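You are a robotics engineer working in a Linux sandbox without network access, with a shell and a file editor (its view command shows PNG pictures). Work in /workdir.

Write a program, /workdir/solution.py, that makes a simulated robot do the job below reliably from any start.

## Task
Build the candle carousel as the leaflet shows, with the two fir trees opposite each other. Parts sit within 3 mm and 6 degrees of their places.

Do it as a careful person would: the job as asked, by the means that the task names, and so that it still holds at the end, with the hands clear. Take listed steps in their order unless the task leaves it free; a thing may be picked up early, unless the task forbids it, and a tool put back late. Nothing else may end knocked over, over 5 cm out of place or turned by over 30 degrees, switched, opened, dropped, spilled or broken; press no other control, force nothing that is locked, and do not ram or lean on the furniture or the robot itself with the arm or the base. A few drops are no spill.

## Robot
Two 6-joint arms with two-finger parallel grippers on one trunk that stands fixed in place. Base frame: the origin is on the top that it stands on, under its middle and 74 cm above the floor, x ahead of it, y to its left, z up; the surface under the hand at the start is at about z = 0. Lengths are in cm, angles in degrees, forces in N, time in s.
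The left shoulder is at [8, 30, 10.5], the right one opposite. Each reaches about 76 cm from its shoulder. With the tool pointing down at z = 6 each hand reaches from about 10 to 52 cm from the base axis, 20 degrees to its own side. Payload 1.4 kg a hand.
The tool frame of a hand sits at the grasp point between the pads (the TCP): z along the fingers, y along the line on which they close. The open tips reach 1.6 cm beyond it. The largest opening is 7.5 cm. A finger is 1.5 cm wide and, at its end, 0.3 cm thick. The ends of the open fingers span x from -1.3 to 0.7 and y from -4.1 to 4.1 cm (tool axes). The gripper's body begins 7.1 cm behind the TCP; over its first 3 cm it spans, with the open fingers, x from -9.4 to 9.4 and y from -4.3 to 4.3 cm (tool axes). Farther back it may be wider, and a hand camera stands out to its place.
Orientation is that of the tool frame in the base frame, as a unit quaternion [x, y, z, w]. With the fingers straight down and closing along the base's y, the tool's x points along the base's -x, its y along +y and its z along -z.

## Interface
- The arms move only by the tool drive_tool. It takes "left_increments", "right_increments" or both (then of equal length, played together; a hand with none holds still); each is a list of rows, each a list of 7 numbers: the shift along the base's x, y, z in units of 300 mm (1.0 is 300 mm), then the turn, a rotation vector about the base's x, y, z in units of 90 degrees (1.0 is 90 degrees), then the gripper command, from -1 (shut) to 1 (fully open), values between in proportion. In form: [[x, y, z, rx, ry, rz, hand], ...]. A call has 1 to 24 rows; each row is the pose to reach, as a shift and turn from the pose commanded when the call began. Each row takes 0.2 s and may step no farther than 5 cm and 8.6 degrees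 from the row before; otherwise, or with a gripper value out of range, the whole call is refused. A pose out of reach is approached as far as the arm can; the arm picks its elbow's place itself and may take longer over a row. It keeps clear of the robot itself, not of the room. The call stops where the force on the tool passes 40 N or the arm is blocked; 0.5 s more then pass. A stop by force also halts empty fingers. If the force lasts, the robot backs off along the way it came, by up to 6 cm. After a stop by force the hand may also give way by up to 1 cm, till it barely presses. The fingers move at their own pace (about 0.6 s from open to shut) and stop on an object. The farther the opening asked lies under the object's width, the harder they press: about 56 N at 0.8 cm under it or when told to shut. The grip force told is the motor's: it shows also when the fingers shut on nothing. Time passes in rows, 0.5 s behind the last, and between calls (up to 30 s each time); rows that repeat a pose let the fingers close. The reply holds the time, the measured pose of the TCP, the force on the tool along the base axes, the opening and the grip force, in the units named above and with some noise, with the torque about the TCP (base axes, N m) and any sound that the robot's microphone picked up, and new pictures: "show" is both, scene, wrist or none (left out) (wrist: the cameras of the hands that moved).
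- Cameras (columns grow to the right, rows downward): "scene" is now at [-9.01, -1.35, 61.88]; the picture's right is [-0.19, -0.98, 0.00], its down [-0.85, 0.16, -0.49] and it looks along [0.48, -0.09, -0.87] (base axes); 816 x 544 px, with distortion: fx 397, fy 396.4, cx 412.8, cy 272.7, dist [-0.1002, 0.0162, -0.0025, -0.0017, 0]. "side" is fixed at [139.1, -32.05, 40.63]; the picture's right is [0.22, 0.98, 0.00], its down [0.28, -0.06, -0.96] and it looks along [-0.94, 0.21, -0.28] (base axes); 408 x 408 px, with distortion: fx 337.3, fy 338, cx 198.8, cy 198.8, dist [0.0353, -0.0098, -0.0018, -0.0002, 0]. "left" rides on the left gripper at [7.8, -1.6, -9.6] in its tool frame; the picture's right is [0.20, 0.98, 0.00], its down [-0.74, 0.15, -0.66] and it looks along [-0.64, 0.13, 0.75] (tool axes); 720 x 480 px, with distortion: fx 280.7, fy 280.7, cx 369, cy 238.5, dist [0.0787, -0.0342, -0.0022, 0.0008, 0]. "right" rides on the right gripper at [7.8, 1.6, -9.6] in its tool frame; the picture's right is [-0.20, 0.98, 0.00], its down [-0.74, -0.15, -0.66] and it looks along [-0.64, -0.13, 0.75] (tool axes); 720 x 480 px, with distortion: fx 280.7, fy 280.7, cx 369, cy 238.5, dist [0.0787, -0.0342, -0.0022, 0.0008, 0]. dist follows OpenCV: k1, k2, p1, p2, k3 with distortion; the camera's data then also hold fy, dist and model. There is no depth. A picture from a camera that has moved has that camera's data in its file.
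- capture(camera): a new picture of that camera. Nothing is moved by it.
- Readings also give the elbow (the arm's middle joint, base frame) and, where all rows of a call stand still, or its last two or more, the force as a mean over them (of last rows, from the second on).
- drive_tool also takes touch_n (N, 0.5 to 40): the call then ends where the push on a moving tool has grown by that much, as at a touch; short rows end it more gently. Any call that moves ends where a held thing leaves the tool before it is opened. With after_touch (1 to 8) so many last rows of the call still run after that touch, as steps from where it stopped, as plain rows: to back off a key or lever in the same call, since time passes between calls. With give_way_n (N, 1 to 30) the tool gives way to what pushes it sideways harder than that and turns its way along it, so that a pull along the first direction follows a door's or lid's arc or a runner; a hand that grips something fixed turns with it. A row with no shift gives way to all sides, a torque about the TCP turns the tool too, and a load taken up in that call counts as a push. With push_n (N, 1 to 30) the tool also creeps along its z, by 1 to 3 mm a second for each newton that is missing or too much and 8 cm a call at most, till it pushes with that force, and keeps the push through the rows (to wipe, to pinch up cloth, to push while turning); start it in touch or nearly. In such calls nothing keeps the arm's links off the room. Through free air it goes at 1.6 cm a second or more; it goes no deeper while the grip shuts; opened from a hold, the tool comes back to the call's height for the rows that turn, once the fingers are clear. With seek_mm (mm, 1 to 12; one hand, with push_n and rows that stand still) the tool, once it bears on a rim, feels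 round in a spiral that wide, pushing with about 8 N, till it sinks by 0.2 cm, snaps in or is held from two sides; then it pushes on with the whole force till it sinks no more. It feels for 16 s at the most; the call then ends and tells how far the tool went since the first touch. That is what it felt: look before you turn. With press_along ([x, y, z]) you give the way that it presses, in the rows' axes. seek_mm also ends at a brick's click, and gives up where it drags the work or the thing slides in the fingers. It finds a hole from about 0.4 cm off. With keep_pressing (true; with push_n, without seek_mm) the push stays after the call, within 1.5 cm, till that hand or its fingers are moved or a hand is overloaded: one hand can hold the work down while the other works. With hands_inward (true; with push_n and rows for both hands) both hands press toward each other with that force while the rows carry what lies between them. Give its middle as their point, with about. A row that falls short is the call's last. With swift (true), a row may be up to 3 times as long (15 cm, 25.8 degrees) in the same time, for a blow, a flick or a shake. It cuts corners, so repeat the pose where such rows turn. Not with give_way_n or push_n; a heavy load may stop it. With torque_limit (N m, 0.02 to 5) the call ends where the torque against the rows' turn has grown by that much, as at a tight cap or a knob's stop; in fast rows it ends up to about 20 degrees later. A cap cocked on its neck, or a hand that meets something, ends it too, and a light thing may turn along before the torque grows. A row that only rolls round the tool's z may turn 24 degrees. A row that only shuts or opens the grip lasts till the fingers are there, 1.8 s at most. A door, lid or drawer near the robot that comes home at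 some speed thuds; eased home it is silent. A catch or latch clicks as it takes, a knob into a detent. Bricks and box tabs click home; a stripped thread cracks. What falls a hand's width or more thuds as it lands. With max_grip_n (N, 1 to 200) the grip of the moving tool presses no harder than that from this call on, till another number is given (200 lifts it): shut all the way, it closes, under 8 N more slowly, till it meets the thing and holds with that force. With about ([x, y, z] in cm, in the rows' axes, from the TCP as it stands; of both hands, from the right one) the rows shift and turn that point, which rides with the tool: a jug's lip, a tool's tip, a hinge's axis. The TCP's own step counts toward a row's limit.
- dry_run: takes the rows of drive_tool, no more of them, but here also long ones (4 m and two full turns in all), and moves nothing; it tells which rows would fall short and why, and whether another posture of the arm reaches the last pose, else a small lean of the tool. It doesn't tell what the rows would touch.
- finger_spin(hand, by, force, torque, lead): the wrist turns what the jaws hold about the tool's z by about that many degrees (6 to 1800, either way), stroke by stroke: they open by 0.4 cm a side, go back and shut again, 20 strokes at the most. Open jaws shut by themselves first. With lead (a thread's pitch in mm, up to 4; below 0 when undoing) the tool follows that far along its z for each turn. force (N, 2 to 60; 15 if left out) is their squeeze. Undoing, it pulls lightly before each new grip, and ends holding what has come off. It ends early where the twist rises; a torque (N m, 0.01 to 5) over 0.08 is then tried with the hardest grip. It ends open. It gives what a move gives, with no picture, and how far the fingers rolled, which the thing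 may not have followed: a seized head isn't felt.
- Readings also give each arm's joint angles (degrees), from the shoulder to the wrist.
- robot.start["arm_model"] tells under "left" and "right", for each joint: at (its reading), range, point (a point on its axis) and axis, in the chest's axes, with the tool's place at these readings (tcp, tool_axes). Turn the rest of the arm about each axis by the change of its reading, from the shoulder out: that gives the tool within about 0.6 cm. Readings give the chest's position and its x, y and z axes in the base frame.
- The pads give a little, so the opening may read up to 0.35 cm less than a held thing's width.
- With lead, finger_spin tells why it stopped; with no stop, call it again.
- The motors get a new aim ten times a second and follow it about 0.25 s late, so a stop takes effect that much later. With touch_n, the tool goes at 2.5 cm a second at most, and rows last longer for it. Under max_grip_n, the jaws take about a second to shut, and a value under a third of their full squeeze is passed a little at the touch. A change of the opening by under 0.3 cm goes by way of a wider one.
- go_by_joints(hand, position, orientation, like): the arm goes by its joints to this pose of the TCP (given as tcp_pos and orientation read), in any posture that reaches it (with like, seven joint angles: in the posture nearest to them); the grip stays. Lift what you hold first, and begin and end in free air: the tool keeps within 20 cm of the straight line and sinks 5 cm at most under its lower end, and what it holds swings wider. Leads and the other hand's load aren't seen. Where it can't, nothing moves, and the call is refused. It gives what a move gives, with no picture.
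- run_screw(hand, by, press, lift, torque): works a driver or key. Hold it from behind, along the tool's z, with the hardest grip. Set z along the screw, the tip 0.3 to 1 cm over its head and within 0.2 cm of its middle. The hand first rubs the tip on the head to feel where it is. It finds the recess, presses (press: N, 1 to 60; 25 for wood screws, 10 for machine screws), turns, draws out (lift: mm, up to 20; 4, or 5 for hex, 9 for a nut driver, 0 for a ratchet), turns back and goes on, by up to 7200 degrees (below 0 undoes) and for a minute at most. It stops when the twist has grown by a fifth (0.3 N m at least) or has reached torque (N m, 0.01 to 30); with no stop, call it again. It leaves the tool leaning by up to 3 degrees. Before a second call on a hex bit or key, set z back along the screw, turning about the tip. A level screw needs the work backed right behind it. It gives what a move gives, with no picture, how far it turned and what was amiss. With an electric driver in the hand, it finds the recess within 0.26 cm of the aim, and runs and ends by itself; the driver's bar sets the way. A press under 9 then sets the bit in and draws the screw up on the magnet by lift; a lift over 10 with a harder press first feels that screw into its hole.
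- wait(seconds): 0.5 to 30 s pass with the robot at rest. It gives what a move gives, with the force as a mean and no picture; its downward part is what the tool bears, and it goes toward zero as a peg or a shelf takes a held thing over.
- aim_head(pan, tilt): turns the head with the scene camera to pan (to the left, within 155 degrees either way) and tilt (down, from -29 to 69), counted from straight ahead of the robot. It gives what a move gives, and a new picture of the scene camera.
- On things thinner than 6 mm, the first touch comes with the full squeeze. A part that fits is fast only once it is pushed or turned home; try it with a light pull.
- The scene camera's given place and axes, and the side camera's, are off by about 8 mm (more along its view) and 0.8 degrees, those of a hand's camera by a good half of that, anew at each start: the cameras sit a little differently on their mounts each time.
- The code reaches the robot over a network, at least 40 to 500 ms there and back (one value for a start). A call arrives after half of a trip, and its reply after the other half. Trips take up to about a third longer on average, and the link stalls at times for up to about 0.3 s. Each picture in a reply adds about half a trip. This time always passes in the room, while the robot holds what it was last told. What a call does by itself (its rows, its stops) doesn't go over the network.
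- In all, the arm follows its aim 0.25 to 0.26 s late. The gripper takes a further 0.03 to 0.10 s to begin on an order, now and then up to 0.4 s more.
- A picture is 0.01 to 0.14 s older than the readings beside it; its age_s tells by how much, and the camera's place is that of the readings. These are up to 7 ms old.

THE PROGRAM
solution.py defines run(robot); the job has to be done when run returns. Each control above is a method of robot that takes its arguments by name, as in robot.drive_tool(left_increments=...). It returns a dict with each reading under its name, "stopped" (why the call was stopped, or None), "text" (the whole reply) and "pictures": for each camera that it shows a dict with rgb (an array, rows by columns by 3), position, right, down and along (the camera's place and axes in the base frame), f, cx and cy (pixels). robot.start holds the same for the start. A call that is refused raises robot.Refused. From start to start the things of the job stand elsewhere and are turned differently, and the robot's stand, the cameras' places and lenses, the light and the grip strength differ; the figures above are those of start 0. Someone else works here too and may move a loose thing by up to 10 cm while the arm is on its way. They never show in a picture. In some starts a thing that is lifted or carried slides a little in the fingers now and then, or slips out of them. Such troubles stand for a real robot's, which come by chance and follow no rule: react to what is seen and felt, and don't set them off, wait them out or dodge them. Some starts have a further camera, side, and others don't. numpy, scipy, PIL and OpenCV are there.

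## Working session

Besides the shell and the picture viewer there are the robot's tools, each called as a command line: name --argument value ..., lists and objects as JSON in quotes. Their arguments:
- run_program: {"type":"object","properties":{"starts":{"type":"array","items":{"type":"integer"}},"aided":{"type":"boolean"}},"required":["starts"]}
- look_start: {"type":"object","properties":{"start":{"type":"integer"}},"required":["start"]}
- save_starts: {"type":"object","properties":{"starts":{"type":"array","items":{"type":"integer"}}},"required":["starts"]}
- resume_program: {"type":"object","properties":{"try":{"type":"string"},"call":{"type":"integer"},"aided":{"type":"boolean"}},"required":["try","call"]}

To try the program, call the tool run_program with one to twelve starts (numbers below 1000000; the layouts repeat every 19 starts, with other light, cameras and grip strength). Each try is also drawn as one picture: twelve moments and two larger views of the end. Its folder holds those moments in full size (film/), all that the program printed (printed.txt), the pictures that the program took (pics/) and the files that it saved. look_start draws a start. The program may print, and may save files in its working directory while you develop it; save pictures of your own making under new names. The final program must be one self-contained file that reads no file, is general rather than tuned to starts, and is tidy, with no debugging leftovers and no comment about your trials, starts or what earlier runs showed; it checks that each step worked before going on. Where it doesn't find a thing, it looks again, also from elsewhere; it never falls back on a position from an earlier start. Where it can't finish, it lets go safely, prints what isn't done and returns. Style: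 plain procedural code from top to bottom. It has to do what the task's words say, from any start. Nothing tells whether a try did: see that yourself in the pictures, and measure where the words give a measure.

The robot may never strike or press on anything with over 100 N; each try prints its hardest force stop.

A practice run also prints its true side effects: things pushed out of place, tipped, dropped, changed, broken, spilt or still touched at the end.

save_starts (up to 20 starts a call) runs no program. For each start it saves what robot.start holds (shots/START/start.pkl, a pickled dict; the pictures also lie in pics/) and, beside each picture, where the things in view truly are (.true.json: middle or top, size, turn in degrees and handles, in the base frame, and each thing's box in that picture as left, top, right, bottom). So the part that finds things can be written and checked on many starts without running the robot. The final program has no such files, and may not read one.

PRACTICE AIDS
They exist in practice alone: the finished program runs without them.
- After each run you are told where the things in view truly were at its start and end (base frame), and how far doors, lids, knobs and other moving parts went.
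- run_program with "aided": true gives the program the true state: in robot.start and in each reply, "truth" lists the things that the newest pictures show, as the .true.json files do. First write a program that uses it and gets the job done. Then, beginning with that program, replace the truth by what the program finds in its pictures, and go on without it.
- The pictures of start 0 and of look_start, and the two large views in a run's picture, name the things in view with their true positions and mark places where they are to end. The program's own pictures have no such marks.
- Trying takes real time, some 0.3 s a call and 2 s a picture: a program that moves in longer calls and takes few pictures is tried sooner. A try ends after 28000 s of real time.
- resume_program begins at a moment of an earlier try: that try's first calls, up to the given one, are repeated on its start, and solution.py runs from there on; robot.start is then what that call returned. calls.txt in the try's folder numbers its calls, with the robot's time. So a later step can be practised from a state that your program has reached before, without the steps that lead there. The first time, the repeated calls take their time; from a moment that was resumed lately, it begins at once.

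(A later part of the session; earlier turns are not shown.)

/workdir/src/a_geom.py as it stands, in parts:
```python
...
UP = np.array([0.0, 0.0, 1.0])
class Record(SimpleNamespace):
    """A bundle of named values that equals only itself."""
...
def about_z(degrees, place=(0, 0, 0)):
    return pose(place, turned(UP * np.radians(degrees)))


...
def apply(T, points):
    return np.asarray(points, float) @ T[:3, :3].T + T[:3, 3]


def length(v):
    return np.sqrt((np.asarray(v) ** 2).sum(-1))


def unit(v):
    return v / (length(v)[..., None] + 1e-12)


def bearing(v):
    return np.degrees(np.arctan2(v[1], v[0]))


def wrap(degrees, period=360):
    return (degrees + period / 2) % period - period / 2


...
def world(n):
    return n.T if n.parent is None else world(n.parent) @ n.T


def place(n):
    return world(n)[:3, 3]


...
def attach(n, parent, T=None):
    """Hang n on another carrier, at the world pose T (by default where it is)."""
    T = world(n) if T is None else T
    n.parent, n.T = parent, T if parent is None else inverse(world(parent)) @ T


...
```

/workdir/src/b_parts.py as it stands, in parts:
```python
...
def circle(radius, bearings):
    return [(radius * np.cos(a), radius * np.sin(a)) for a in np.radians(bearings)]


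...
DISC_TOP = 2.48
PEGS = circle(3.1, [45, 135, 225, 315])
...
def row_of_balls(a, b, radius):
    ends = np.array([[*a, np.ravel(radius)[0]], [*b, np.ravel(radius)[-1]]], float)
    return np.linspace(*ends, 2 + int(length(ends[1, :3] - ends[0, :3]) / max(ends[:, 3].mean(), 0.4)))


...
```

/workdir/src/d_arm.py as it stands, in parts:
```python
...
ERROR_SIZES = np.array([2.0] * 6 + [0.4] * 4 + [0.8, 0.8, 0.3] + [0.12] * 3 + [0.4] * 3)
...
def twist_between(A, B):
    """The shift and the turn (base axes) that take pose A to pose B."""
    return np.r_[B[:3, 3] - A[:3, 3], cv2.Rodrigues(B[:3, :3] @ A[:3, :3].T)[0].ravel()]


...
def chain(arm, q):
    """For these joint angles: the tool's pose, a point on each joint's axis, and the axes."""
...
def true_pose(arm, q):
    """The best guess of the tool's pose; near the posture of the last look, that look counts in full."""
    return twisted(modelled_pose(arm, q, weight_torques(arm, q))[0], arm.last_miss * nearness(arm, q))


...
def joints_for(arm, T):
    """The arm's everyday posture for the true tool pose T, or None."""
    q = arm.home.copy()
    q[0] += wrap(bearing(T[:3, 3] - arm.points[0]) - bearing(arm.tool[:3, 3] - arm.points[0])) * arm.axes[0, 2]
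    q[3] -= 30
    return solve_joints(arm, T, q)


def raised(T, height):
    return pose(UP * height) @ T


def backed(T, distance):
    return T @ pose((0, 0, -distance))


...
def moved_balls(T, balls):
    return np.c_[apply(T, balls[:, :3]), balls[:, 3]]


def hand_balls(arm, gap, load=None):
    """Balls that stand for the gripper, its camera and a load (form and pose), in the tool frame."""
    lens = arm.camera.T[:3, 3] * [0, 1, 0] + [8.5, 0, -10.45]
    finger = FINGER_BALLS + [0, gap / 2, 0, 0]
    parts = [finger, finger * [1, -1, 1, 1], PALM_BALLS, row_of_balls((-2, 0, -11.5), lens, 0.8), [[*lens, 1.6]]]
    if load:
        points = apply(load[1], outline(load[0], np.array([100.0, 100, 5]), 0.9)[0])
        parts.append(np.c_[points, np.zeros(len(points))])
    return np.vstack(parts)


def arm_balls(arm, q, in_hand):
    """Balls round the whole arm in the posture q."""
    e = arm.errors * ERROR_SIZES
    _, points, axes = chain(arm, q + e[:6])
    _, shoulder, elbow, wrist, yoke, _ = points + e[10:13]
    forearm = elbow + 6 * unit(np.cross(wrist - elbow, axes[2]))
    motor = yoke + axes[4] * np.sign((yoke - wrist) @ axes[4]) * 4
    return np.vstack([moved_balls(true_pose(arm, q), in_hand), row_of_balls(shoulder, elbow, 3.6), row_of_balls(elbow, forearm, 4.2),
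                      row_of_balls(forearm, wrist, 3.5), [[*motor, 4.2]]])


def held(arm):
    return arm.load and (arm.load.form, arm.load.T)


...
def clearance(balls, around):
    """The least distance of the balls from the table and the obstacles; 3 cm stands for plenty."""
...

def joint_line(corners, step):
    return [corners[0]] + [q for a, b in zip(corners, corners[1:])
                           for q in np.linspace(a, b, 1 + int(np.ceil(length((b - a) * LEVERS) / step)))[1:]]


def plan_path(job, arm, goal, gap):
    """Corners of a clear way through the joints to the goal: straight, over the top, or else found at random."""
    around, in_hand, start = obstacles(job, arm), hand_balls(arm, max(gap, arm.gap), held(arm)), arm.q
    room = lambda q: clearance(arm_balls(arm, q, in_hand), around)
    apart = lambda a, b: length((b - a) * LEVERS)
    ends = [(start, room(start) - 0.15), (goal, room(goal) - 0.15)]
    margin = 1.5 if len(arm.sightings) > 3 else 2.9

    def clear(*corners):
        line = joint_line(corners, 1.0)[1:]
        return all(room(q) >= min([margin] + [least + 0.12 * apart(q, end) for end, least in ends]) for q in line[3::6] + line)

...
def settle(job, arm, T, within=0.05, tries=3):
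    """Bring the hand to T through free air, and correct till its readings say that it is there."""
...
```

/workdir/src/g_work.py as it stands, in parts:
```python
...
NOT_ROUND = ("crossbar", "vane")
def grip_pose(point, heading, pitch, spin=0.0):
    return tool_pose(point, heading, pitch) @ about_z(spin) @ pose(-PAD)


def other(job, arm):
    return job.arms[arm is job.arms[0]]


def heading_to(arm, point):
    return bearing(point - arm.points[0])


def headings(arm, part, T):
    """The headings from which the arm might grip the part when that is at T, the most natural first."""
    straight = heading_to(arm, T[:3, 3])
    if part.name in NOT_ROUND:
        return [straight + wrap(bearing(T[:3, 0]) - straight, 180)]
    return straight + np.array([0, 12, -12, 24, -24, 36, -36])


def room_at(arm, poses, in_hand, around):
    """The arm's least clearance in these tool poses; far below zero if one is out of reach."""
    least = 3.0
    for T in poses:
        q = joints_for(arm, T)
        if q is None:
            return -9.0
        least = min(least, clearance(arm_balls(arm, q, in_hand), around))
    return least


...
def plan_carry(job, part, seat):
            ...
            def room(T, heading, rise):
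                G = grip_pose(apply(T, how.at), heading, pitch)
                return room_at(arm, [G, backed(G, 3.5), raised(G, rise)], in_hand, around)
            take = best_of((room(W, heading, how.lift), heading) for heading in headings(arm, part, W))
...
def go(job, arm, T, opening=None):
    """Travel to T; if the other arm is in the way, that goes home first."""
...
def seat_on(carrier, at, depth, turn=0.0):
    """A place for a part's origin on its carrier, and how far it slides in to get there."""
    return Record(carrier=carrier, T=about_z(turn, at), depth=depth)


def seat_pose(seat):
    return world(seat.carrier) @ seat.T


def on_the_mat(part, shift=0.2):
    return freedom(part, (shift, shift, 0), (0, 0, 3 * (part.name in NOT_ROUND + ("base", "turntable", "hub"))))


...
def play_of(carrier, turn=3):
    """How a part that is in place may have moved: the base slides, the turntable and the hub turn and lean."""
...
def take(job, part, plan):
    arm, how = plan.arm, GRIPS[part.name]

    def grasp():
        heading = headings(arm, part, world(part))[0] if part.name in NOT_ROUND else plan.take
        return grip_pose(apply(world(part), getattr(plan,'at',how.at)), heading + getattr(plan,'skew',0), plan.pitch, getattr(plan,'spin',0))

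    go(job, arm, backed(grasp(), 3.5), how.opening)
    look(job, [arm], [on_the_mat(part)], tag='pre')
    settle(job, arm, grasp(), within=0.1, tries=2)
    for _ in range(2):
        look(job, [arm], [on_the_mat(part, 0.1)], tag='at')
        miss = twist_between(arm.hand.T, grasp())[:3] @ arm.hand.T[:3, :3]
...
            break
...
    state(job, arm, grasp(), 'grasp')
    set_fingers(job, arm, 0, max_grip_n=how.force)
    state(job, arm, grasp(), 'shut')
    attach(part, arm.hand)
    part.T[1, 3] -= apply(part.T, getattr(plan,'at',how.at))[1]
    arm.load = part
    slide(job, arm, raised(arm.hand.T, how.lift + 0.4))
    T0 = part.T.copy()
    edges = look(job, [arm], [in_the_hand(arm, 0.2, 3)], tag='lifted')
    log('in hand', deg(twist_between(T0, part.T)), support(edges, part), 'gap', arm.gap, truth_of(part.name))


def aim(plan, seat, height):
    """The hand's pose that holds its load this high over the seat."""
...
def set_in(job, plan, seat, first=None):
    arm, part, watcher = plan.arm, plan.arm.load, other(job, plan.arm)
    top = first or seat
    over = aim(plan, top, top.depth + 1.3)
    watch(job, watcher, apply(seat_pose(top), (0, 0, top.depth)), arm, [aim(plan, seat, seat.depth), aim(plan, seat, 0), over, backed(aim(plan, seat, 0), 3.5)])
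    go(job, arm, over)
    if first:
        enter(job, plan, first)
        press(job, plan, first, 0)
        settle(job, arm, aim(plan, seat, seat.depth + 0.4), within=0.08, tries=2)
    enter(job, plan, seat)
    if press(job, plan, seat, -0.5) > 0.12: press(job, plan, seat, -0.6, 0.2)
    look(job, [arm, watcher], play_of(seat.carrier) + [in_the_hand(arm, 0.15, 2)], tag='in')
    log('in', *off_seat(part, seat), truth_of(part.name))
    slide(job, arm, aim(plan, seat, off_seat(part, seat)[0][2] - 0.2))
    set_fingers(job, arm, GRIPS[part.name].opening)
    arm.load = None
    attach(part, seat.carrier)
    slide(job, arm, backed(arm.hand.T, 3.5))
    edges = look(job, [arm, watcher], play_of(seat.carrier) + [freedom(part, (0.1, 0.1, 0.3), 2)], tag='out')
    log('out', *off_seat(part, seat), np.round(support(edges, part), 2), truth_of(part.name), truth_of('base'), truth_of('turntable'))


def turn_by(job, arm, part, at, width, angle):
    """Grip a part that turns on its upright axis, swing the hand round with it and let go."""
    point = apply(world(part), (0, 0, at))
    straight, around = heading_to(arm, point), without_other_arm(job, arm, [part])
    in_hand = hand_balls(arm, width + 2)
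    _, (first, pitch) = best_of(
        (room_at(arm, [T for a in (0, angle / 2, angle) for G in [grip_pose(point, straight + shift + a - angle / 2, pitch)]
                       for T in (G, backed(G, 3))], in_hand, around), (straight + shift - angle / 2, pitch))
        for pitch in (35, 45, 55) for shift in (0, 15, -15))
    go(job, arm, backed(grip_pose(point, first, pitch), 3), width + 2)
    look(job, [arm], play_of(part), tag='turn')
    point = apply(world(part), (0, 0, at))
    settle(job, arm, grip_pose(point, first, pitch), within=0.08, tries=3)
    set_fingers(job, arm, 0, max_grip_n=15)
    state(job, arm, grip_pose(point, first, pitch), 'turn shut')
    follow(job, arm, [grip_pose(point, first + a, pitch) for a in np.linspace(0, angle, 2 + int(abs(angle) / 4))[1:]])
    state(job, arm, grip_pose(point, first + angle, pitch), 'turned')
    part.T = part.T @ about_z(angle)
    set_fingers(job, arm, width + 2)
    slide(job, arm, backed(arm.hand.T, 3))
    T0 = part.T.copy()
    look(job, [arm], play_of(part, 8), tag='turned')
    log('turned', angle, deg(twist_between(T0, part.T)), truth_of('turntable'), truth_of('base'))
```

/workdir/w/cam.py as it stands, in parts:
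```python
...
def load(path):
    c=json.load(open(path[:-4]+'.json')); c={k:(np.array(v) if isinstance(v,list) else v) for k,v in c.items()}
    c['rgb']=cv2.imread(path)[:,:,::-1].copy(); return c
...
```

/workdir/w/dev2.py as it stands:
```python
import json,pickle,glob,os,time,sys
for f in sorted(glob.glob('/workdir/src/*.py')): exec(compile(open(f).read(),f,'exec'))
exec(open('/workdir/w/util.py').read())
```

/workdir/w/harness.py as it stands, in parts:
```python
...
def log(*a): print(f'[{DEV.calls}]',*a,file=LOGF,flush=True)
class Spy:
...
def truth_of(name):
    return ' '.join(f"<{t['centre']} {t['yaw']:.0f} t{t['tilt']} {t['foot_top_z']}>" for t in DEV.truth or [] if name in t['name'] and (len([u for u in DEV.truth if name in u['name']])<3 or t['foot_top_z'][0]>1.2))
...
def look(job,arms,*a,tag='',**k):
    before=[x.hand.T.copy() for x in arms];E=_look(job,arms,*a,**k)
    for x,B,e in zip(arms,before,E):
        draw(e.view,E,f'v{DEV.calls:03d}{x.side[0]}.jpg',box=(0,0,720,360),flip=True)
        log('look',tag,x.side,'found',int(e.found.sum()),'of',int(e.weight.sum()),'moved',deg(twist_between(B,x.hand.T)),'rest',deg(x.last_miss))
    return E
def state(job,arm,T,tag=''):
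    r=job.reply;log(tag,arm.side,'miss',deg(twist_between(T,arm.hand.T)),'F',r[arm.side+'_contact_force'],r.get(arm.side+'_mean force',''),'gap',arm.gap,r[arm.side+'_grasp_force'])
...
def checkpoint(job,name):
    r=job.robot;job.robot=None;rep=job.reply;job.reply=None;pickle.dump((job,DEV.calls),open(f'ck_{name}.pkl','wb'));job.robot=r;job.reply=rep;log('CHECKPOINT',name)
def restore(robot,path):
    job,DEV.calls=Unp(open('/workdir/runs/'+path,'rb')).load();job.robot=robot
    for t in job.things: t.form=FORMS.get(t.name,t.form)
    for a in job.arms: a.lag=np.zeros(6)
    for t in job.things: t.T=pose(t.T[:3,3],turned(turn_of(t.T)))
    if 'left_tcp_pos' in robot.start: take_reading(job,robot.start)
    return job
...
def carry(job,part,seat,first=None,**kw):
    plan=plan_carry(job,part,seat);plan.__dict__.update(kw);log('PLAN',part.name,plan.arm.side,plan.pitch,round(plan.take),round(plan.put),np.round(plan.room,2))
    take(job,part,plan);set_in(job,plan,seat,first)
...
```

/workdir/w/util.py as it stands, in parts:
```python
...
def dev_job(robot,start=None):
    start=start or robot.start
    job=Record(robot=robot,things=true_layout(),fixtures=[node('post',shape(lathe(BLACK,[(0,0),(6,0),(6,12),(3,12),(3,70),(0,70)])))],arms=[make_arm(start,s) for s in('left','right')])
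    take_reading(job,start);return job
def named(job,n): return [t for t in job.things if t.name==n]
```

```bash
cd /workdir; grep STOPPED runs/014_start1/log.txt | cut -c1-600; w/lg 015_start2 | cut -c1-150
```

```text
[41] STOPPED drive_tool None ["left hand out of reach, approached as far as the arm can: row 22 (row 22: the arm would meet the robot's body; short by 0.8 cm and 1.0 degrees)", "left joints allow a turn about the tool's z of: [0.0, -140.0]"]
[44] STOPPED drive_tool None ["left hand out of reach, approached as far as the arm can: row 1 (row 1: the arm would meet the robot's body; short by 1.2 cm and 2.0 degrees)", "left joints allow a turn about the tool's z of: [0.0, -140.0]"]
[205] hold [.14 .02 -.26 -.37 .47 -.01]
[206] hold [.14 .02 -.25 -.37 .47 -.01]
[207] hold [.14 .02 -.24 -.37 .47 -.01]
[208] hold [.14 .03 -.24 -.37 .47 -.01]
[209] wait [.14 .03 -.23 -.37 .47 -.01]
[210] wait [.13 .03 -.22 -.37 .47 -.01]
[211] wait [.13 .04 -.22 -.37 .47 -.01]
[211] PLAN right 56.37 ((.21) (.38))
[215] grasp right miss [-.14 -.04 -.06 -.1 .37 .09] F [-1.7 -.7 1.3] gap 2.38 .0
[216] shut right miss [.05 -.01 .01 -.04 -.21 -.21] F [-.1 -.4 1.4] [1.23 -.88 1.39] gap 1.1 45.1
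[218] in hand [-.14 .06 -.08 -.12 -.81 .19] ((.48) (228.0)) gap 1.1 <[72.5 -25.8 2.5] -136 t1 [1.0 3.9]> <[67.5 -20.8 2.5] -136 t1 [1.0 3.9]>
[222] over [-.01 .26 2.34] .7 .7 in hand [.03 -.02 .01 .56 .21 -.43] [.64 336.5] [.64 184.5]
[226] over [.04 .02 1.16] .5 .5 in hand [-.01 -0. -.01 .05 -.06 -.02] [.61 335.5] [.63 195.]
[230] peck 0 [.11 -0. 1.35] .16 hub turned .8
[231] press .4 0 [-.05 .01 .5] .28 [1.6 .5 1.4]
[233] seen [-.1 -.02 .52] .51 hub turned -1.2 in hand [-0. -0. 0. .07 -.02 -.09]
[237] peck 1 [.18 .03 1.27] .92 hub turned -.1
[240] press .4 0 [.02 .08 .47] .08 [2.3 -.3 2.5]
[242] seen [-.12 .01 .47] 1.04 hub turned .4 in hand [0. 0. .01 .06 0. -.1]
[246] peck 2 [.09 -.02 1.24] .87 hub turned .5
[247] press .4 0 [-.1 .13 .25] .21 [-4.9 -2.2 -4.2]
[249] seen [-.14 -.03 .2] .89 hub turned 1.1 in hand [-0. -0. .01 .04 -.04 -.06]
[253] peck 3 [.06 .32 1.24] .95 hub turned .3
[256] press .4 0 [.04 -.07 .5] .24 [2.7 .3 2.2]
[258] seen [-.1 -.02 .54] .37 hub turned -.9 in hand [-0. -0. 0. .06 -.05 -.07]
[262] peck 4 [.13 -.16 1.37] .90 hub turned .8
[265] press .4 0 [-.03 -.04 .4] .01 [2.9 .9 4.1]
[267] seen [-.1 -.02 .39] .38 hub turned -.5 in hand [.01 0. .01 .01 .06 -.04]
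[271] peck 5 [.04 .02 1.1] .47 hub turned -.6
[272] press .4 0 [.06 .12 .69] .50 [1.3 -.3 .9]
[274] seen [-.11 .02 .68] 1.21 hub turned .0 in hand [-0. -0. 0. .05 -.02 -.03]
[278] peck 6 [.27 .14 1.33] 1.06 hub turned .5
[281] press .4 0 [.01 .03 .62] .32 [1.2 -.1 2.0]
[283] seen [-.11 -.03 .63] .48 hub turned .3 in hand [-.01 -0. .01 .03 -.08 -.04]
[287] peck 7 [.02 .08 1.28] .10 hub turned .1
[288] press .4 0 [.03 .06 .51] .04 [5.1 .4 4.0]
[290] seen [-.11 .01 .56] 1.50 hub turned -.1 in hand [-.01 -0. 0. .05 -.06 -.07]
[294] peck 8 [.12 .06 1.33] 1.19 hub turned .4
[297] press .4 0 [.02 .01 .56] .22 [6.5 1.8 4.8]
[299] seen [-.1 -.01 .54] 1.19 hub turned .3 in hand [0. 0. .01 .02 .02 -.06]
[303] peck 9 [.16 -.05 1.25] 1.79 hub turned -.4
[306] press .4 0 [-.01 -.04 .54] .10 [2.1 -1.2 3.3]
[308] seen [-.13 -.02 .52] .20 hub turned -.4 in hand [0. 0. .01 -.03 0. -.01]
[312] peck 10 [-.03 .1 1.33] .39 hub turned -.2
[313] press .4 0 [.09 0. .53] .31 [1.7 -.2 2.3]
[315] seen [-.1 -.04 .57] .92 hub turned .5 in hand [-0. -0. 0. .05 -.02 -.07]
[319] peck 11 [.27 .07 1.29] .84 hub turned .0
[322] press .4 0 [-.05 .03 .46] .06 [1.4 -1.2 1.0]
[324] seen [-.11 -.02 .45] .19 hub turned -.7 in hand [0. 0. .01 -.01 .01 -.04]
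[328] peck 12 [-.1 .04 1.35] .31 hub turned .2
[329] press .4 0 [.03 .03 .54] .21 [2.3 -.2 2.0]
[331] seen [-.1 -.01 .62] .89 hub turned .3 in hand [-0. -0. 0. .06 -.03 -.07]
[335] peck 13 [.11 .07 1.27] 1.16 hub turned -.7
[338] press .4 0 [.03 .06 .49] .23 [3.0 -.2 2.9]
[340] seen [-.1 .01 .52] 1.42 hub turned .5 in hand [0. 0. .01 -.01 .01 -.03]
```

```bash
cd /workdir/w && export OMP_NUM_THREADS=1 && cat > t22.py <<'E'
exec(open('dev2.py').read())
for d in pickle.load(open('../runs/014_start1/pl.pkl','rb')): print(d['call'],d['side'],d['n'],d['q0'].round(),d['q'].round())
s=pickle.load(open('../shots/1/start.pkl','rb'));job=dev_job(None,s);L,R=job.arms
print(L.limits.T)
def show(q,tag=''):
    T,P,A=chain(L,q);H=moved_balls(T,hand_balls(L,7.5));cam=H[-1,:3]
    seg=lambda p,a,b:length(p-a-np.clip((p-a)@(b-a)/((b-a)@(b-a)),0,1)[...,None]*(b-a))
    up=seg(H[:,:3],P[1],P[2])-H[:,3];ba=seg(H[:,:3],P[0]*[1,1,0],P[0]*[1,1,0]+[0,0,8])-H[:,3]
    print(tag,q.round(),'tcp',T[:3,3],'cam',cam,'wrist',P[3],'yoke',P[4],'elbow',P[2],'upper',up.min().round(1),'base',ba.min().round(1),'r',length((T[:3,3]-P[0])[:2]).round(1))
PL=pickle.load(open('../runs/014_start1/pl.pkl','rb'))
for d in (PL[0],PL[-1]): show(d['q'],'stop')
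print(L.points)
for n,p,h,pi in(('toad',(23.7,18.7,2.15),-33,48),('toad',(23.7,18.7,2.15),-33,30),('toad',(23.7,18.7,2.15),-60,48),('snow',(27.6,14.8,2.15),-35,48),('pillar',(11.3,7.1,8.4),-77,30),('xbar',(24.4,8.8,1.7),-45,50),('candle',(29,24,4.5),-15,35)):
    G=grip_pose(np.array(p),h,pi)
    for T in(G,backed(G,3.5)):
        q=joints_for(L,T)
        if q is not None: show(q,n)
E
python3 t22.py | cut -c1-220
```

```text
41 left 27 [ 28.  16. 110.   8.  46. -29.] [ 27. -47. 151.  29.  77.  -7.]
43 right 31 [ 29. -16. 140.  -6.  89.   4.] [ 1. 26. 74. 82. 90.  0.]
44 left 7 [ 27. -47. 151.  29.  77.  -7.] [ 27. -47. 151.  29.  77.  -7.]
[[-148.  -88.    2.  -88.    2. -118.]
 [ 173.  118.  175.   88.  178.  118.]]
stop [ 27. -47. 151.  29.  77.  -7.] tcp [24.25 17.13  8.66] cam [13.11 24.82  9.55] wrist [13.14 26.41 28.22] yoke [20.36 22.79 25.95] elbow [-9.4  37.72 28.59] upper 5.3 base 7.3 r 22.3
stop [ 27. -47. 151.  29.  77.  -7.] tcp [24.23 17.14  8.63] cam [13.08 24.82  9.56] wrist [13.16 26.4  28.23] yoke [20.37 22.78 25.94] elbow [-9.38 37.71 28.61] upper 5.3 base 7.3 r 22.3
[[ 6.   29.99  6.4 ]
 [ 8.   29.97 10.49]
 [19.18 29.9  34.41]
 [44.38 29.75 35.42]
 [48.11 29.73 27.91]
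 [44.06 29.74 24.49]]
toad [ 32. -54. 166.  20.  89.  -1.] tcp [23.25 18.99  2.9 ] cam [11.08 24.96  3.58] wrist [10.7  27.04 22.25] yoke [17.59 22.71 20.24] elbow [-10.43  40.3   25.95] upper 7.1 base 5.6 r 20.5
toad [ 32. -66. 162.  36.  89.  -1.] tcp [21.07 20.41  5.24] cam [ 8.9  26.37  5.92] wrist [ 8.5  28.44 24.59] yoke [15.42 24.14 22.58] elbow [-12.74  41.63  21.35] upper 3.8 base 3.0 r 17.9
toad [ 32. -31. 151.  30.  90.  -1.] tcp [23.47 18.85  3.03] cam [12.03 24.34  7.83] wrist [16.56 23.28 26.04] yoke [22.58 19.47 21.61] elbow [-3.89 36.26 33.05] upper 5.2 base 6.7 r 20.7
toad [ 32. -38. 147.  41.  90.  -1.] tcp [22.   19.8   6.06] cam [10.56 25.3  10.86] wrist [15.09 24.23 29.07] yoke [21.11 20.43 24.64] elbow [-6.14 37.67 31.21] upper 3.0 base 5.5 r 19.0
toad [ 12. -42. 162.  24.  56. -37.] tcp [23.43 19.16  2.9 ] cam [15.3  30.    3.58] wrist [14.41 28.22 23.24] yoke [21.83 26.66 19.65] elbow [-9.34 33.21 30.1 ] upper 8.5 base 7.7 r 20.5
toad [  2. -47. 157.  40.  51. -47.] tcp [22.13 21.42  5.24] cam [14.   32.26  5.92] wrist [13.66 29.71 26.01] yoke [20.82 29.44 21.65] elbow [-11.43  30.63  28.35] upper 6.3 base 6.7 r 18.3
snow [ 35. -32. 161.   3.  90.   0.] tcp [27.16 15.11  2.9 ] cam [15.21 21.49  3.58] wrist [14.95 23.67 22.25] yoke [21.61 18.98 20.24] elbow [-3.71 36.83 32.95] upper 11.0 base 10.9 r 25.9
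snow [ 35. -44. 159.  17.  90.   0.] tcp [25.03 16.6   5.24] cam [13.08 22.99  5.92] wrist [12.83 25.17 24.59] yoke [19.48 20.47 22.58] elbow [-7.39 39.45 29.43] upper 7.6 base 8.4 r 23.3
pillar [ 77. -27. 135.  43.  90.  -0.] tcp [11.24  7.37  9.28] cam [ 6.82 19.27 14.08] wrist [ 9.39 15.36 32.29] yoke [11.    8.43 27.86] elbow [ 3.7  39.88 33.93] upper 7.9 base 10.8 r 23.2
pillar [ 77. -32. 130.  52.  90.  -0.] tcp [10.84  9.07 12.31] cam [ 6.43 20.97 17.11] wrist [ 8.99 17.07 35.32] yoke [10.6  10.13 30.89] elbow [ 3.32 41.53 32.97] upper 7.9 base 11.2 r 21.5
xbar [ 51. -26. 161.  -4.  95.   4.] tcp [24.    9.2   2.43] cam [13.33 17.57  2.64] wrist [13.47 20.62 21.27] yoke [18.58 14.21 19.51] elbow [-0.05 37.57 34.16] upper 13.1 base 12.8 r 27.5
xbar [ 53. -40. 160.  10.  96.   5.] tcp [22.11 11.09  4.68] cam [11.43 19.47  4.89] wrist [11.66 22.59 23.52] yoke [16.65 16.08 21.76] elbow [-3.   41.75 30.85] upper 9.8 base 10.2 r 24.8
candle [ 14. -30. 147.  28.  90.  -0.] tcp [28.66 24.09  5.35] cam [15.72 25.88  9.04] wrist [18.82 26.68 27.56] yoke [26.06 24.82 23.77] elbow [-4.97 32.81 33.28] upper 7.1 base 9.0 r 23.4
candle [ 14. -37. 143.  39.  90.  -0.] tcp [26.72 24.61  8.22] cam [13.79 26.4  11.9 ] wrist [16.88 27.2  30.43] yoke [24.12 25.34 26.64] elbow [-7.53 33.46 31.52] upper 5.2 base 7.8 r 21.4
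```

```bash
cd /workdir && export OMP_NUM_THREADS=1 && python3 - <<'E'
p='src/d_arm.py';s=open(p).read()
a=s.index("def arm_balls(");b=s.index("def held(")
s=s[:a]+'''def arm_balls(arm, q, in_hand):
    """Balls round the whole arm in the posture q: first the hand's, last the upper arm's."""
    e = arm.errors * ERROR_SIZES
    _, points, axes = chain(arm, q + e[:6])
    _, shoulder, elbow, wrist, yoke, _ = points + e[10:13]
    forearm = elbow + 6 * unit(np.cross(wrist - elbow, axes[2]))
    motor = yoke + axes[4] * np.sign((yoke - wrist) @ axes[4]) * 4
    return np.vstack([moved_balls(true_pose(arm, q), in_hand), [[*motor, 4.2]], row_of_balls(wrist, forearm, 3.5),
                      row_of_balls(forearm, elbow, 4.2), row_of_balls(elbow, shoulder, 3.6)])


'''+s[b:]
s=s.replace('''def joint_line(''','''def room_in(arm, q, in_hand, around):
    """The arm's clearance in this posture; the hand also has to keep off its own shoulder."""
    balls = arm_balls(arm, q, in_hand)
    hand, own = balls[:len(in_hand)], np.r_[balls[-5:, :3], [balls[-1, :3] - 5 * UP]]
    return min(clearance(balls, around), 2 * ((cdist(hand[:, :3], own) - hand[:, 3:]).min() - 5.5))


def joint_line(''')
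s=s.replace("room = lambda q: clearance(arm_balls(arm, q, in_hand), around)","room = lambda q: room_in(arm, q, in_hand, around)")
open(p,'w').write(s)
p='src/g_work.py';s=open(p).read()
s=s.replace("least = min(least, clearance(arm_balls(arm, q, in_hand), around))","least = min(least, room_in(arm, q, in_hand, around))")
s=s.replace("def other(job","def drawn_back(T):\n    return raised(backed(T, 2.5), 1.5)\n\n\ndef other(job")
s=s.replace("[G, backed(G, 3.5), raised(G, rise)]","[G, drawn_back(G), raised(G, rise)]").replace("backed(grasp(), 3.5)","drawn_back(grasp())").replace("backed(aim(plan, seat, 0), 3.5)","drawn_back(aim(plan, seat, 0))").replace("backed(arm.hand.T, 3.5)","drawn_back(arm.hand.T)")
s=s.replace("""        heading = headings(arm, part, world(part))[0] if part.name in NOT_ROUND else plan.take
        return grip_pose(apply(world(part), getattr(plan,'at',how.at)), heading + getattr(plan,'skew',0), plan.pitch, getattr(plan,'spin',0))""","""        W = world(part) @ about_z(getattr(plan, 'skew', 0))
        heading = headings(arm, part, W)[0] if part.name in NOT_ROUND else plan.take
        return grip_pose(apply(W, getattr(plan,'at',how.at)), heading, plan.pitch)""")
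s=s.replace("go(job, arm, drawn_back(grasp()), how.opening)","go(job, arm, drawn_back(grasp()), getattr(plan, 'opening', how.opening))")
s=s.replace("    attach(part, arm.hand)\n","    attach(part, arm.hand, world(part) @ about_z(getattr(plan, 'skew', 0)))\n")
open(p,'w').write(s)
E
cat > w/t23.py <<'E'
exec(open('dev2.py').read())
job=pickle.Unpickler.__new__ if 0 else None
class Unp(pickle.Unpickler):
    def find_class(s,m,n): return Record if n=='SimpleNamespace' else super().find_class(m,n)
for ck in('011_start2/ck_h.pkl','011_start3/ck_c0.pkl'):
  job=Unp(open('../runs/'+ck,'rb')).load()[0];L,R=job.arms;V=named(job,'vane')
  for i in(1,2):
    v=V[i];things=[t for t in job.things if t.name!='vane'];print(ck,place(v))
    for x in((1.0,1.8,2.6) if i==1 else (2.2,2.6,3.0)):
        row=[]
        for skew in(0,-10,-20,-30,-40,-50):
            W=world(v)@about_z(skew);best=None
            for pitch in range(36,66):
                G=grip_pose(apply(W,(x,0,1.95)),bearing(-W[:3,0]),pitch);q=joints_for(R,G)
                if q is not None and joints_for(R,raised(G,2)) is not None:
                    B=arm_balls(R,q,hand_balls(R,3)[-12:]);best=(pitch,round(clearance(B,(things,np.array([[0,0,-99.,0]]))),2));break
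            row.append(f'{skew}:{best[0]}/{best[1]}' if best else f'{skew}:-')
        print(' ',x,row)
E
cd w; python3 t23.py
```

```text
011_start2/ck_h.pkl [ 70.75 -17.6    1.1 ]
  1.0 ['0:54/-0.68', '-10:49/0.55', '-20:47/1.04', '-30:46/1.28', '-40:46/1.28', '-50:47/2.42']
  1.8 ['0:52/-0.18', '-10:48/0.8', '-20:45/1.53', '-30:44/1.77', '-40:44/1.77', '-50:45/2.91']
  2.6 ['0:51/0.06', '-10:46/1.28', '-20:43/2.01', '-30:42/2.25', '-40:42/3.0', '-50:43/3.0']
011_start2/ck_h.pkl [ 75.7  -22.55   1.1 ]
  2.2 ['0:-', '-10:60/-2.14', '-20:56/-1.17', '-30:53/-0.43', '-40:53/0.08', '-50:53/0.95']
  2.6 ['0:-', '-10:59/-1.9', '-20:55/-0.92', '-30:52/-0.18', '-40:52/-0.18', '-50:52/1.2']
  3.0 ['0:-', '-10:58/-1.65', '-20:54/-0.67', '-30:51/0.06', '-40:51/0.06', '-50:51/1.44']
011_start3/ck_c0.pkl [ 70.75 -17.6    1.1 ]
  1.0 ['0:53/-0.43', '-10:48/0.8', '-20:46/1.28', '-30:45/1.53', '-40:45/2.91', '-50:46/2.66']
  1.8 ['0:51/0.06', '-10:47/1.04', '-20:44/1.77', '-30:43/2.01', '-40:43/3.0', '-50:44/3.0']
  2.6 ['0:49/0.55', '-10:45/1.53', '-20:42/2.25', '-30:41/2.49', '-40:41/3.0', '-50:42/3.0']
011_start3/ck_c0.pkl [ 75.7  -22.55   1.1 ]
  2.2 ['0:-', '-10:59/-1.9', '-20:55/-0.92', '-30:52/-0.18', '-40:52/0.23', '-50:52/1.2']
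  2.6 ['0:65/-1.88', '-10:58/-1.65', '-20:54/-0.67', '-30:51/0.06', '-40:51/0.06', '-50:51/1.44']
  3.0 ['0:65/-1.88', '-10:57/-1.41', '-20:53/-0.43', '-30:50/0.31', '-40:50/0.31', '-50:50/1.69']
```

```bash
cd /workdir && export OMP_NUM_THREADS=1 && python3 - <<'E'
p='src/d_arm.py';s=open(p).read()
s=s.replace("[[*lens, 1.6]]","[[*lens, 1.3]]")
open(p,'w').write(s)
p='src/g_work.py';s=open(p).read()
a=s.index("    def grasp():");b=s.index("    state(job, arm, grasp(), 'grasp')")
s=s[:a]+'''    skew, at = getattr(plan, 'skew', 0), getattr(plan, 'at', how.at)

    def grasp(swung=0):
        heading = headings(arm, part, world(part))[0] + skew if part.name in NOT_ROUND else plan.take
        return grip_pose(apply(world(part) @ about_z(swung), at), heading, plan.pitch)

    go(job, arm, drawn_back(grasp()), how.opening + abs(skew) * 0.08)
    look(job, [arm], [on_the_mat(part)], tag='pre')
    settle(job, arm, grasp(), within=0.12, tries=2)
    for _ in range(2):
        look(job, [arm], [on_the_mat(part, 0.1)], tag='at')
        miss = twist_between(arm.hand.T, grasp())[:3] @ arm.hand.T[:3, :3]
        if abs(miss[1]) < 0.14 and length(miss) < 0.22:
            break
        settle(job, arm, grasp(), within=0.08, tries=2)
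    if skew:
        settle(job, arm, grasp(skew), within=0.1, tries=2)
'''+s[b:]
s=s.replace("look(job, [arm], play_of(part, 8), tag='turned')","look(job, job.arms, play_of(part, 8), tag='turned')")
s=s.replace("truth_of('turntable'), truth_of('base'))\n","truth_of('turntable'), truth_of('hub'))\n").replace("in_hand = hand_balls(arm, width + 2)","in_hand = hand_balls(arm, width + 1.3)").replace("width + 2)","width + 1.3)")
open(p,'w').write(s)
E
cat > w/x5.py <<'E'
def run_(robot):
    st=int(os.getcwd().split('start')[-1].split('_')[0])
    robot=Spy(robot);job=restore(robot,{1:'011_start1/ck_tt.pkl',2:'011_start2/ck_h.pkl'}[st]);L,R=job.arms
    tt,=named(job,'turntable');base,=named(job,'base');hub,=named(job,'hub')
    if st==1:
        figs=[named(job,'toadstool')[0],named(job,'tree')[1],named(job,'snowman')[0],named(job,'tree')[0]]
        near=heading_to(L,place(base))+180
        k0=int(np.argmin([abs(wrap(bearing(world(tt)[:2,:2]@p)-near)) for p in PEGS]))
        for k,f in enumerate(figs):
            p=PEGS[(k0+k)%4];a=wrap(near-bearing(world(tt)[:2,:2]@p))
            if abs(a)>25: turn_by(job,L,tt,15,.62,a)
            carry(job,f,seat_on(tt,(*p,DISC_TOP),.72));checkpoint(job,f'f{k}')
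    if st==2:
        near=heading_to(R,place(base))+180;k0=int(round((near-bearing(world(hub)[:3,0]))/60));V=named(job,'vane')
        for n,(i,x,skew,pitch) in enumerate([(3,1,0,40),(4,1,0,40),(5,1,-15,42),(0,1,0,44),(1,1.4,-25,47),(2,2.8,-35,52)]):
            k=k0+n;seat=seat_on(hub,(*circle(2.15,[60*k])[0],1.6),.94,60*k);a=wrap(near-bearing(seat_pose(seat)[:3,0]))
            if abs(a)>27: turn_by(job,R,hub,4.45,1.58,a)
            plan=Record(arm=R,pitch=pitch,skew=skew,at=np.array([x,0,1.95]));log('VANE',n)
            take(job,V[i],plan);set_in(job,plan,seat);checkpoint(job,f'v{n}')
E
./mk w/x5.py; python3 w/fake.py 1 011_start1/ck_tt.pkl; python3 w/fake.py 2 011_start2/ck_h.pkl; grep -E "PLAN|NOPATH" /tmp/fake_start[12]/log.txt; grep -A25 CRASH /tmp/fake_start[12]/log.txt
```

```text
CRASH Trouble('no clear way for the left arm')
calls 33 rows 188 pics 15 cpu 83
calls 156 rows 767 pics 87 cpu 50
/tmp/fake_start1/log.txt:[40] PLAN toadstool left 48 -9 -50 [0.68 0.74]
/tmp/fake_start1/log.txt:[85] PLAN tree left 48 -37 -49 [0.74 0.74]
/tmp/fake_start1/log.txt:[85] NOPATH left [ 32.  51.  22.  85.  37. -56.] [41.8  -6.76 20.01] [] other 3.0
/tmp/fake_start1/log.txt:[85] NOPATH left [ 34. -21. 148.   8.  86.   1.] [29.58 12.43  6.07] [('tree', np.float64(1.25)), ('snowman', np.float64(1.57))] other 3.0
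/tmp/fake_start1/log.txt:[86] NOPATH left [ 32.  51.  22.  85.  37. -56.] [41.8  -6.76 20.01] [] other 3.0
/tmp/fake_start1/log.txt:[86] NOPATH left [ 34. -21. 148.   8.  86.   1.] [29.58 12.43  6.07] [('tree', np.float64(1.25)), ('snowman', np.float64(1.57))] other 3.0
/tmp/fake_start1/log.txt:[86] CRASH ^^^^^^^^^^^^^^
/tmp/fake_start1/log.txt-  File "solution.py", line 1289, in plan_path
/tmp/fake_start1/log.txt-    try: return _plan_path(job,arm,goal,gap)
/tmp/fake_start1/log.txt-                ~~~~~~~~~~^^^^^^^^^^^^^^^^^^
/tmp/fake_start1/log.txt-  File "solution.py", line 842, in plan_path
/tmp/fake_start1/log.txt-    raise Trouble(f"no clear way for the {arm.side} arm")
/tmp/fake_start1/log.txt-Trouble: no clear way for the left arm
/tmp/fake_start1/log.txt-
/tmp/fake_start1/log.txt-During handling of the above exception, another exception occurred:
/tmp/fake_start1/log.txt-
/tmp/fake_start1/log.txt-Traceback (most recent call last):
/tmp/fake_start1/log.txt-  File "solution.py", line 1285, in run
/tmp/fake_start1/log.txt-    try: run_(robot)
/tmp/fake_start1/log.txt-         ~~~~^^^^^^^
/tmp/fake_start1/log.txt-  File "solution.py", line 1315, in run_
/tmp/fake_start1/log.txt-    carry(job,f,seat_on(tt,(*p,DISC_TOP),.72));checkpoint(job,f'f{k}')
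/tmp/fake_start1/log.txt-    ~~~~~^^^^^^^^^^^^^^^^^^^^^^^^^^^^^^^^^^^^^
/tmp/fake_start1/log.txt-  File "solution.py", line 1298, in carry
/tmp/fake_start1/log.txt-    take(job,part,plan);set_in(job,plan,seat,first)
/tmp/fake_start1/log.txt-    ~~~~^^^^^^^^^^^^^^^
/tmp/fake_start1/log.txt-  File "solution.py", line 1123, in take
/tmp/fake_start1/log.txt-    go(job, arm, drawn_back(grasp()), how.opening + abs(skew) * 0.08)
/tmp/fake_start1/log.txt-    ~~^^^^^^^^^^^^^^^^^^^^^^^^^^^^^^^^^^^^^^^^^^^^^^^^^^^^^^^^^^^^^^^
/tmp/fake_start1/log.txt-  File "solution.py", line 1083, in go
/tmp/fake_start1/log.txt-    travel(job, arm, T, opening)
/tmp/fake_start1/log.txt-    ~~~~~~^^^^^^^^^^^^^^^^^^^^^^
```

```bash
cd /workdir; ls; wc -l src/*.py w/*.py
```

```text
mk
pics
runs
shots
solution.py
src
start0
w
   223 src/a_geom.py
    95 src/b_parts.py
   253 src/c_vision.py
   342 src/d_arm.py
    31 src/e_look.py
   295 src/g_work.py
    53 w/bundle.py
    20 w/cam.py
    20 w/dev.py
     3 w/dev2.py
    19 w/e1.py
    27 w/e2.py
    18 w/e3.py
     8 w/e4.py
    10 w/e5.py
    60 w/explib.py
    34 w/fake.py
    52 w/fing.py
    64 w/harness.py
    33 w/kin.py
    84 w/models.py
    14 w/mont.py
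     9 w/mont2.py
    17 w/t1.py
    27 w/t10.py
    23 w/t11.py
    12 w/t12.py
     8 w/t13.py
    14 w/t14.py
    13 w/t15.py
    21 w/t16.py
     4 w/t17.py
    22 w/t18.py
    10 w/t19.py
    12 w/t2.py
    23 w/t20.py
    10 w/t21.py
    17 w/t22.py
    18 w/t23.py
    16 w/t3.py
    23 w/t4.py
     6 w/t5.py
    15 w/t6.py
    17 w/t7.py
    11 w/t8.py
    12 w/t9.py
    35 w/util.py
    27 w/x1.py
    25 w/x2.py
    16 w/x3.py
    28 w/x4.py
    19 w/x5.py
  2268 total
```

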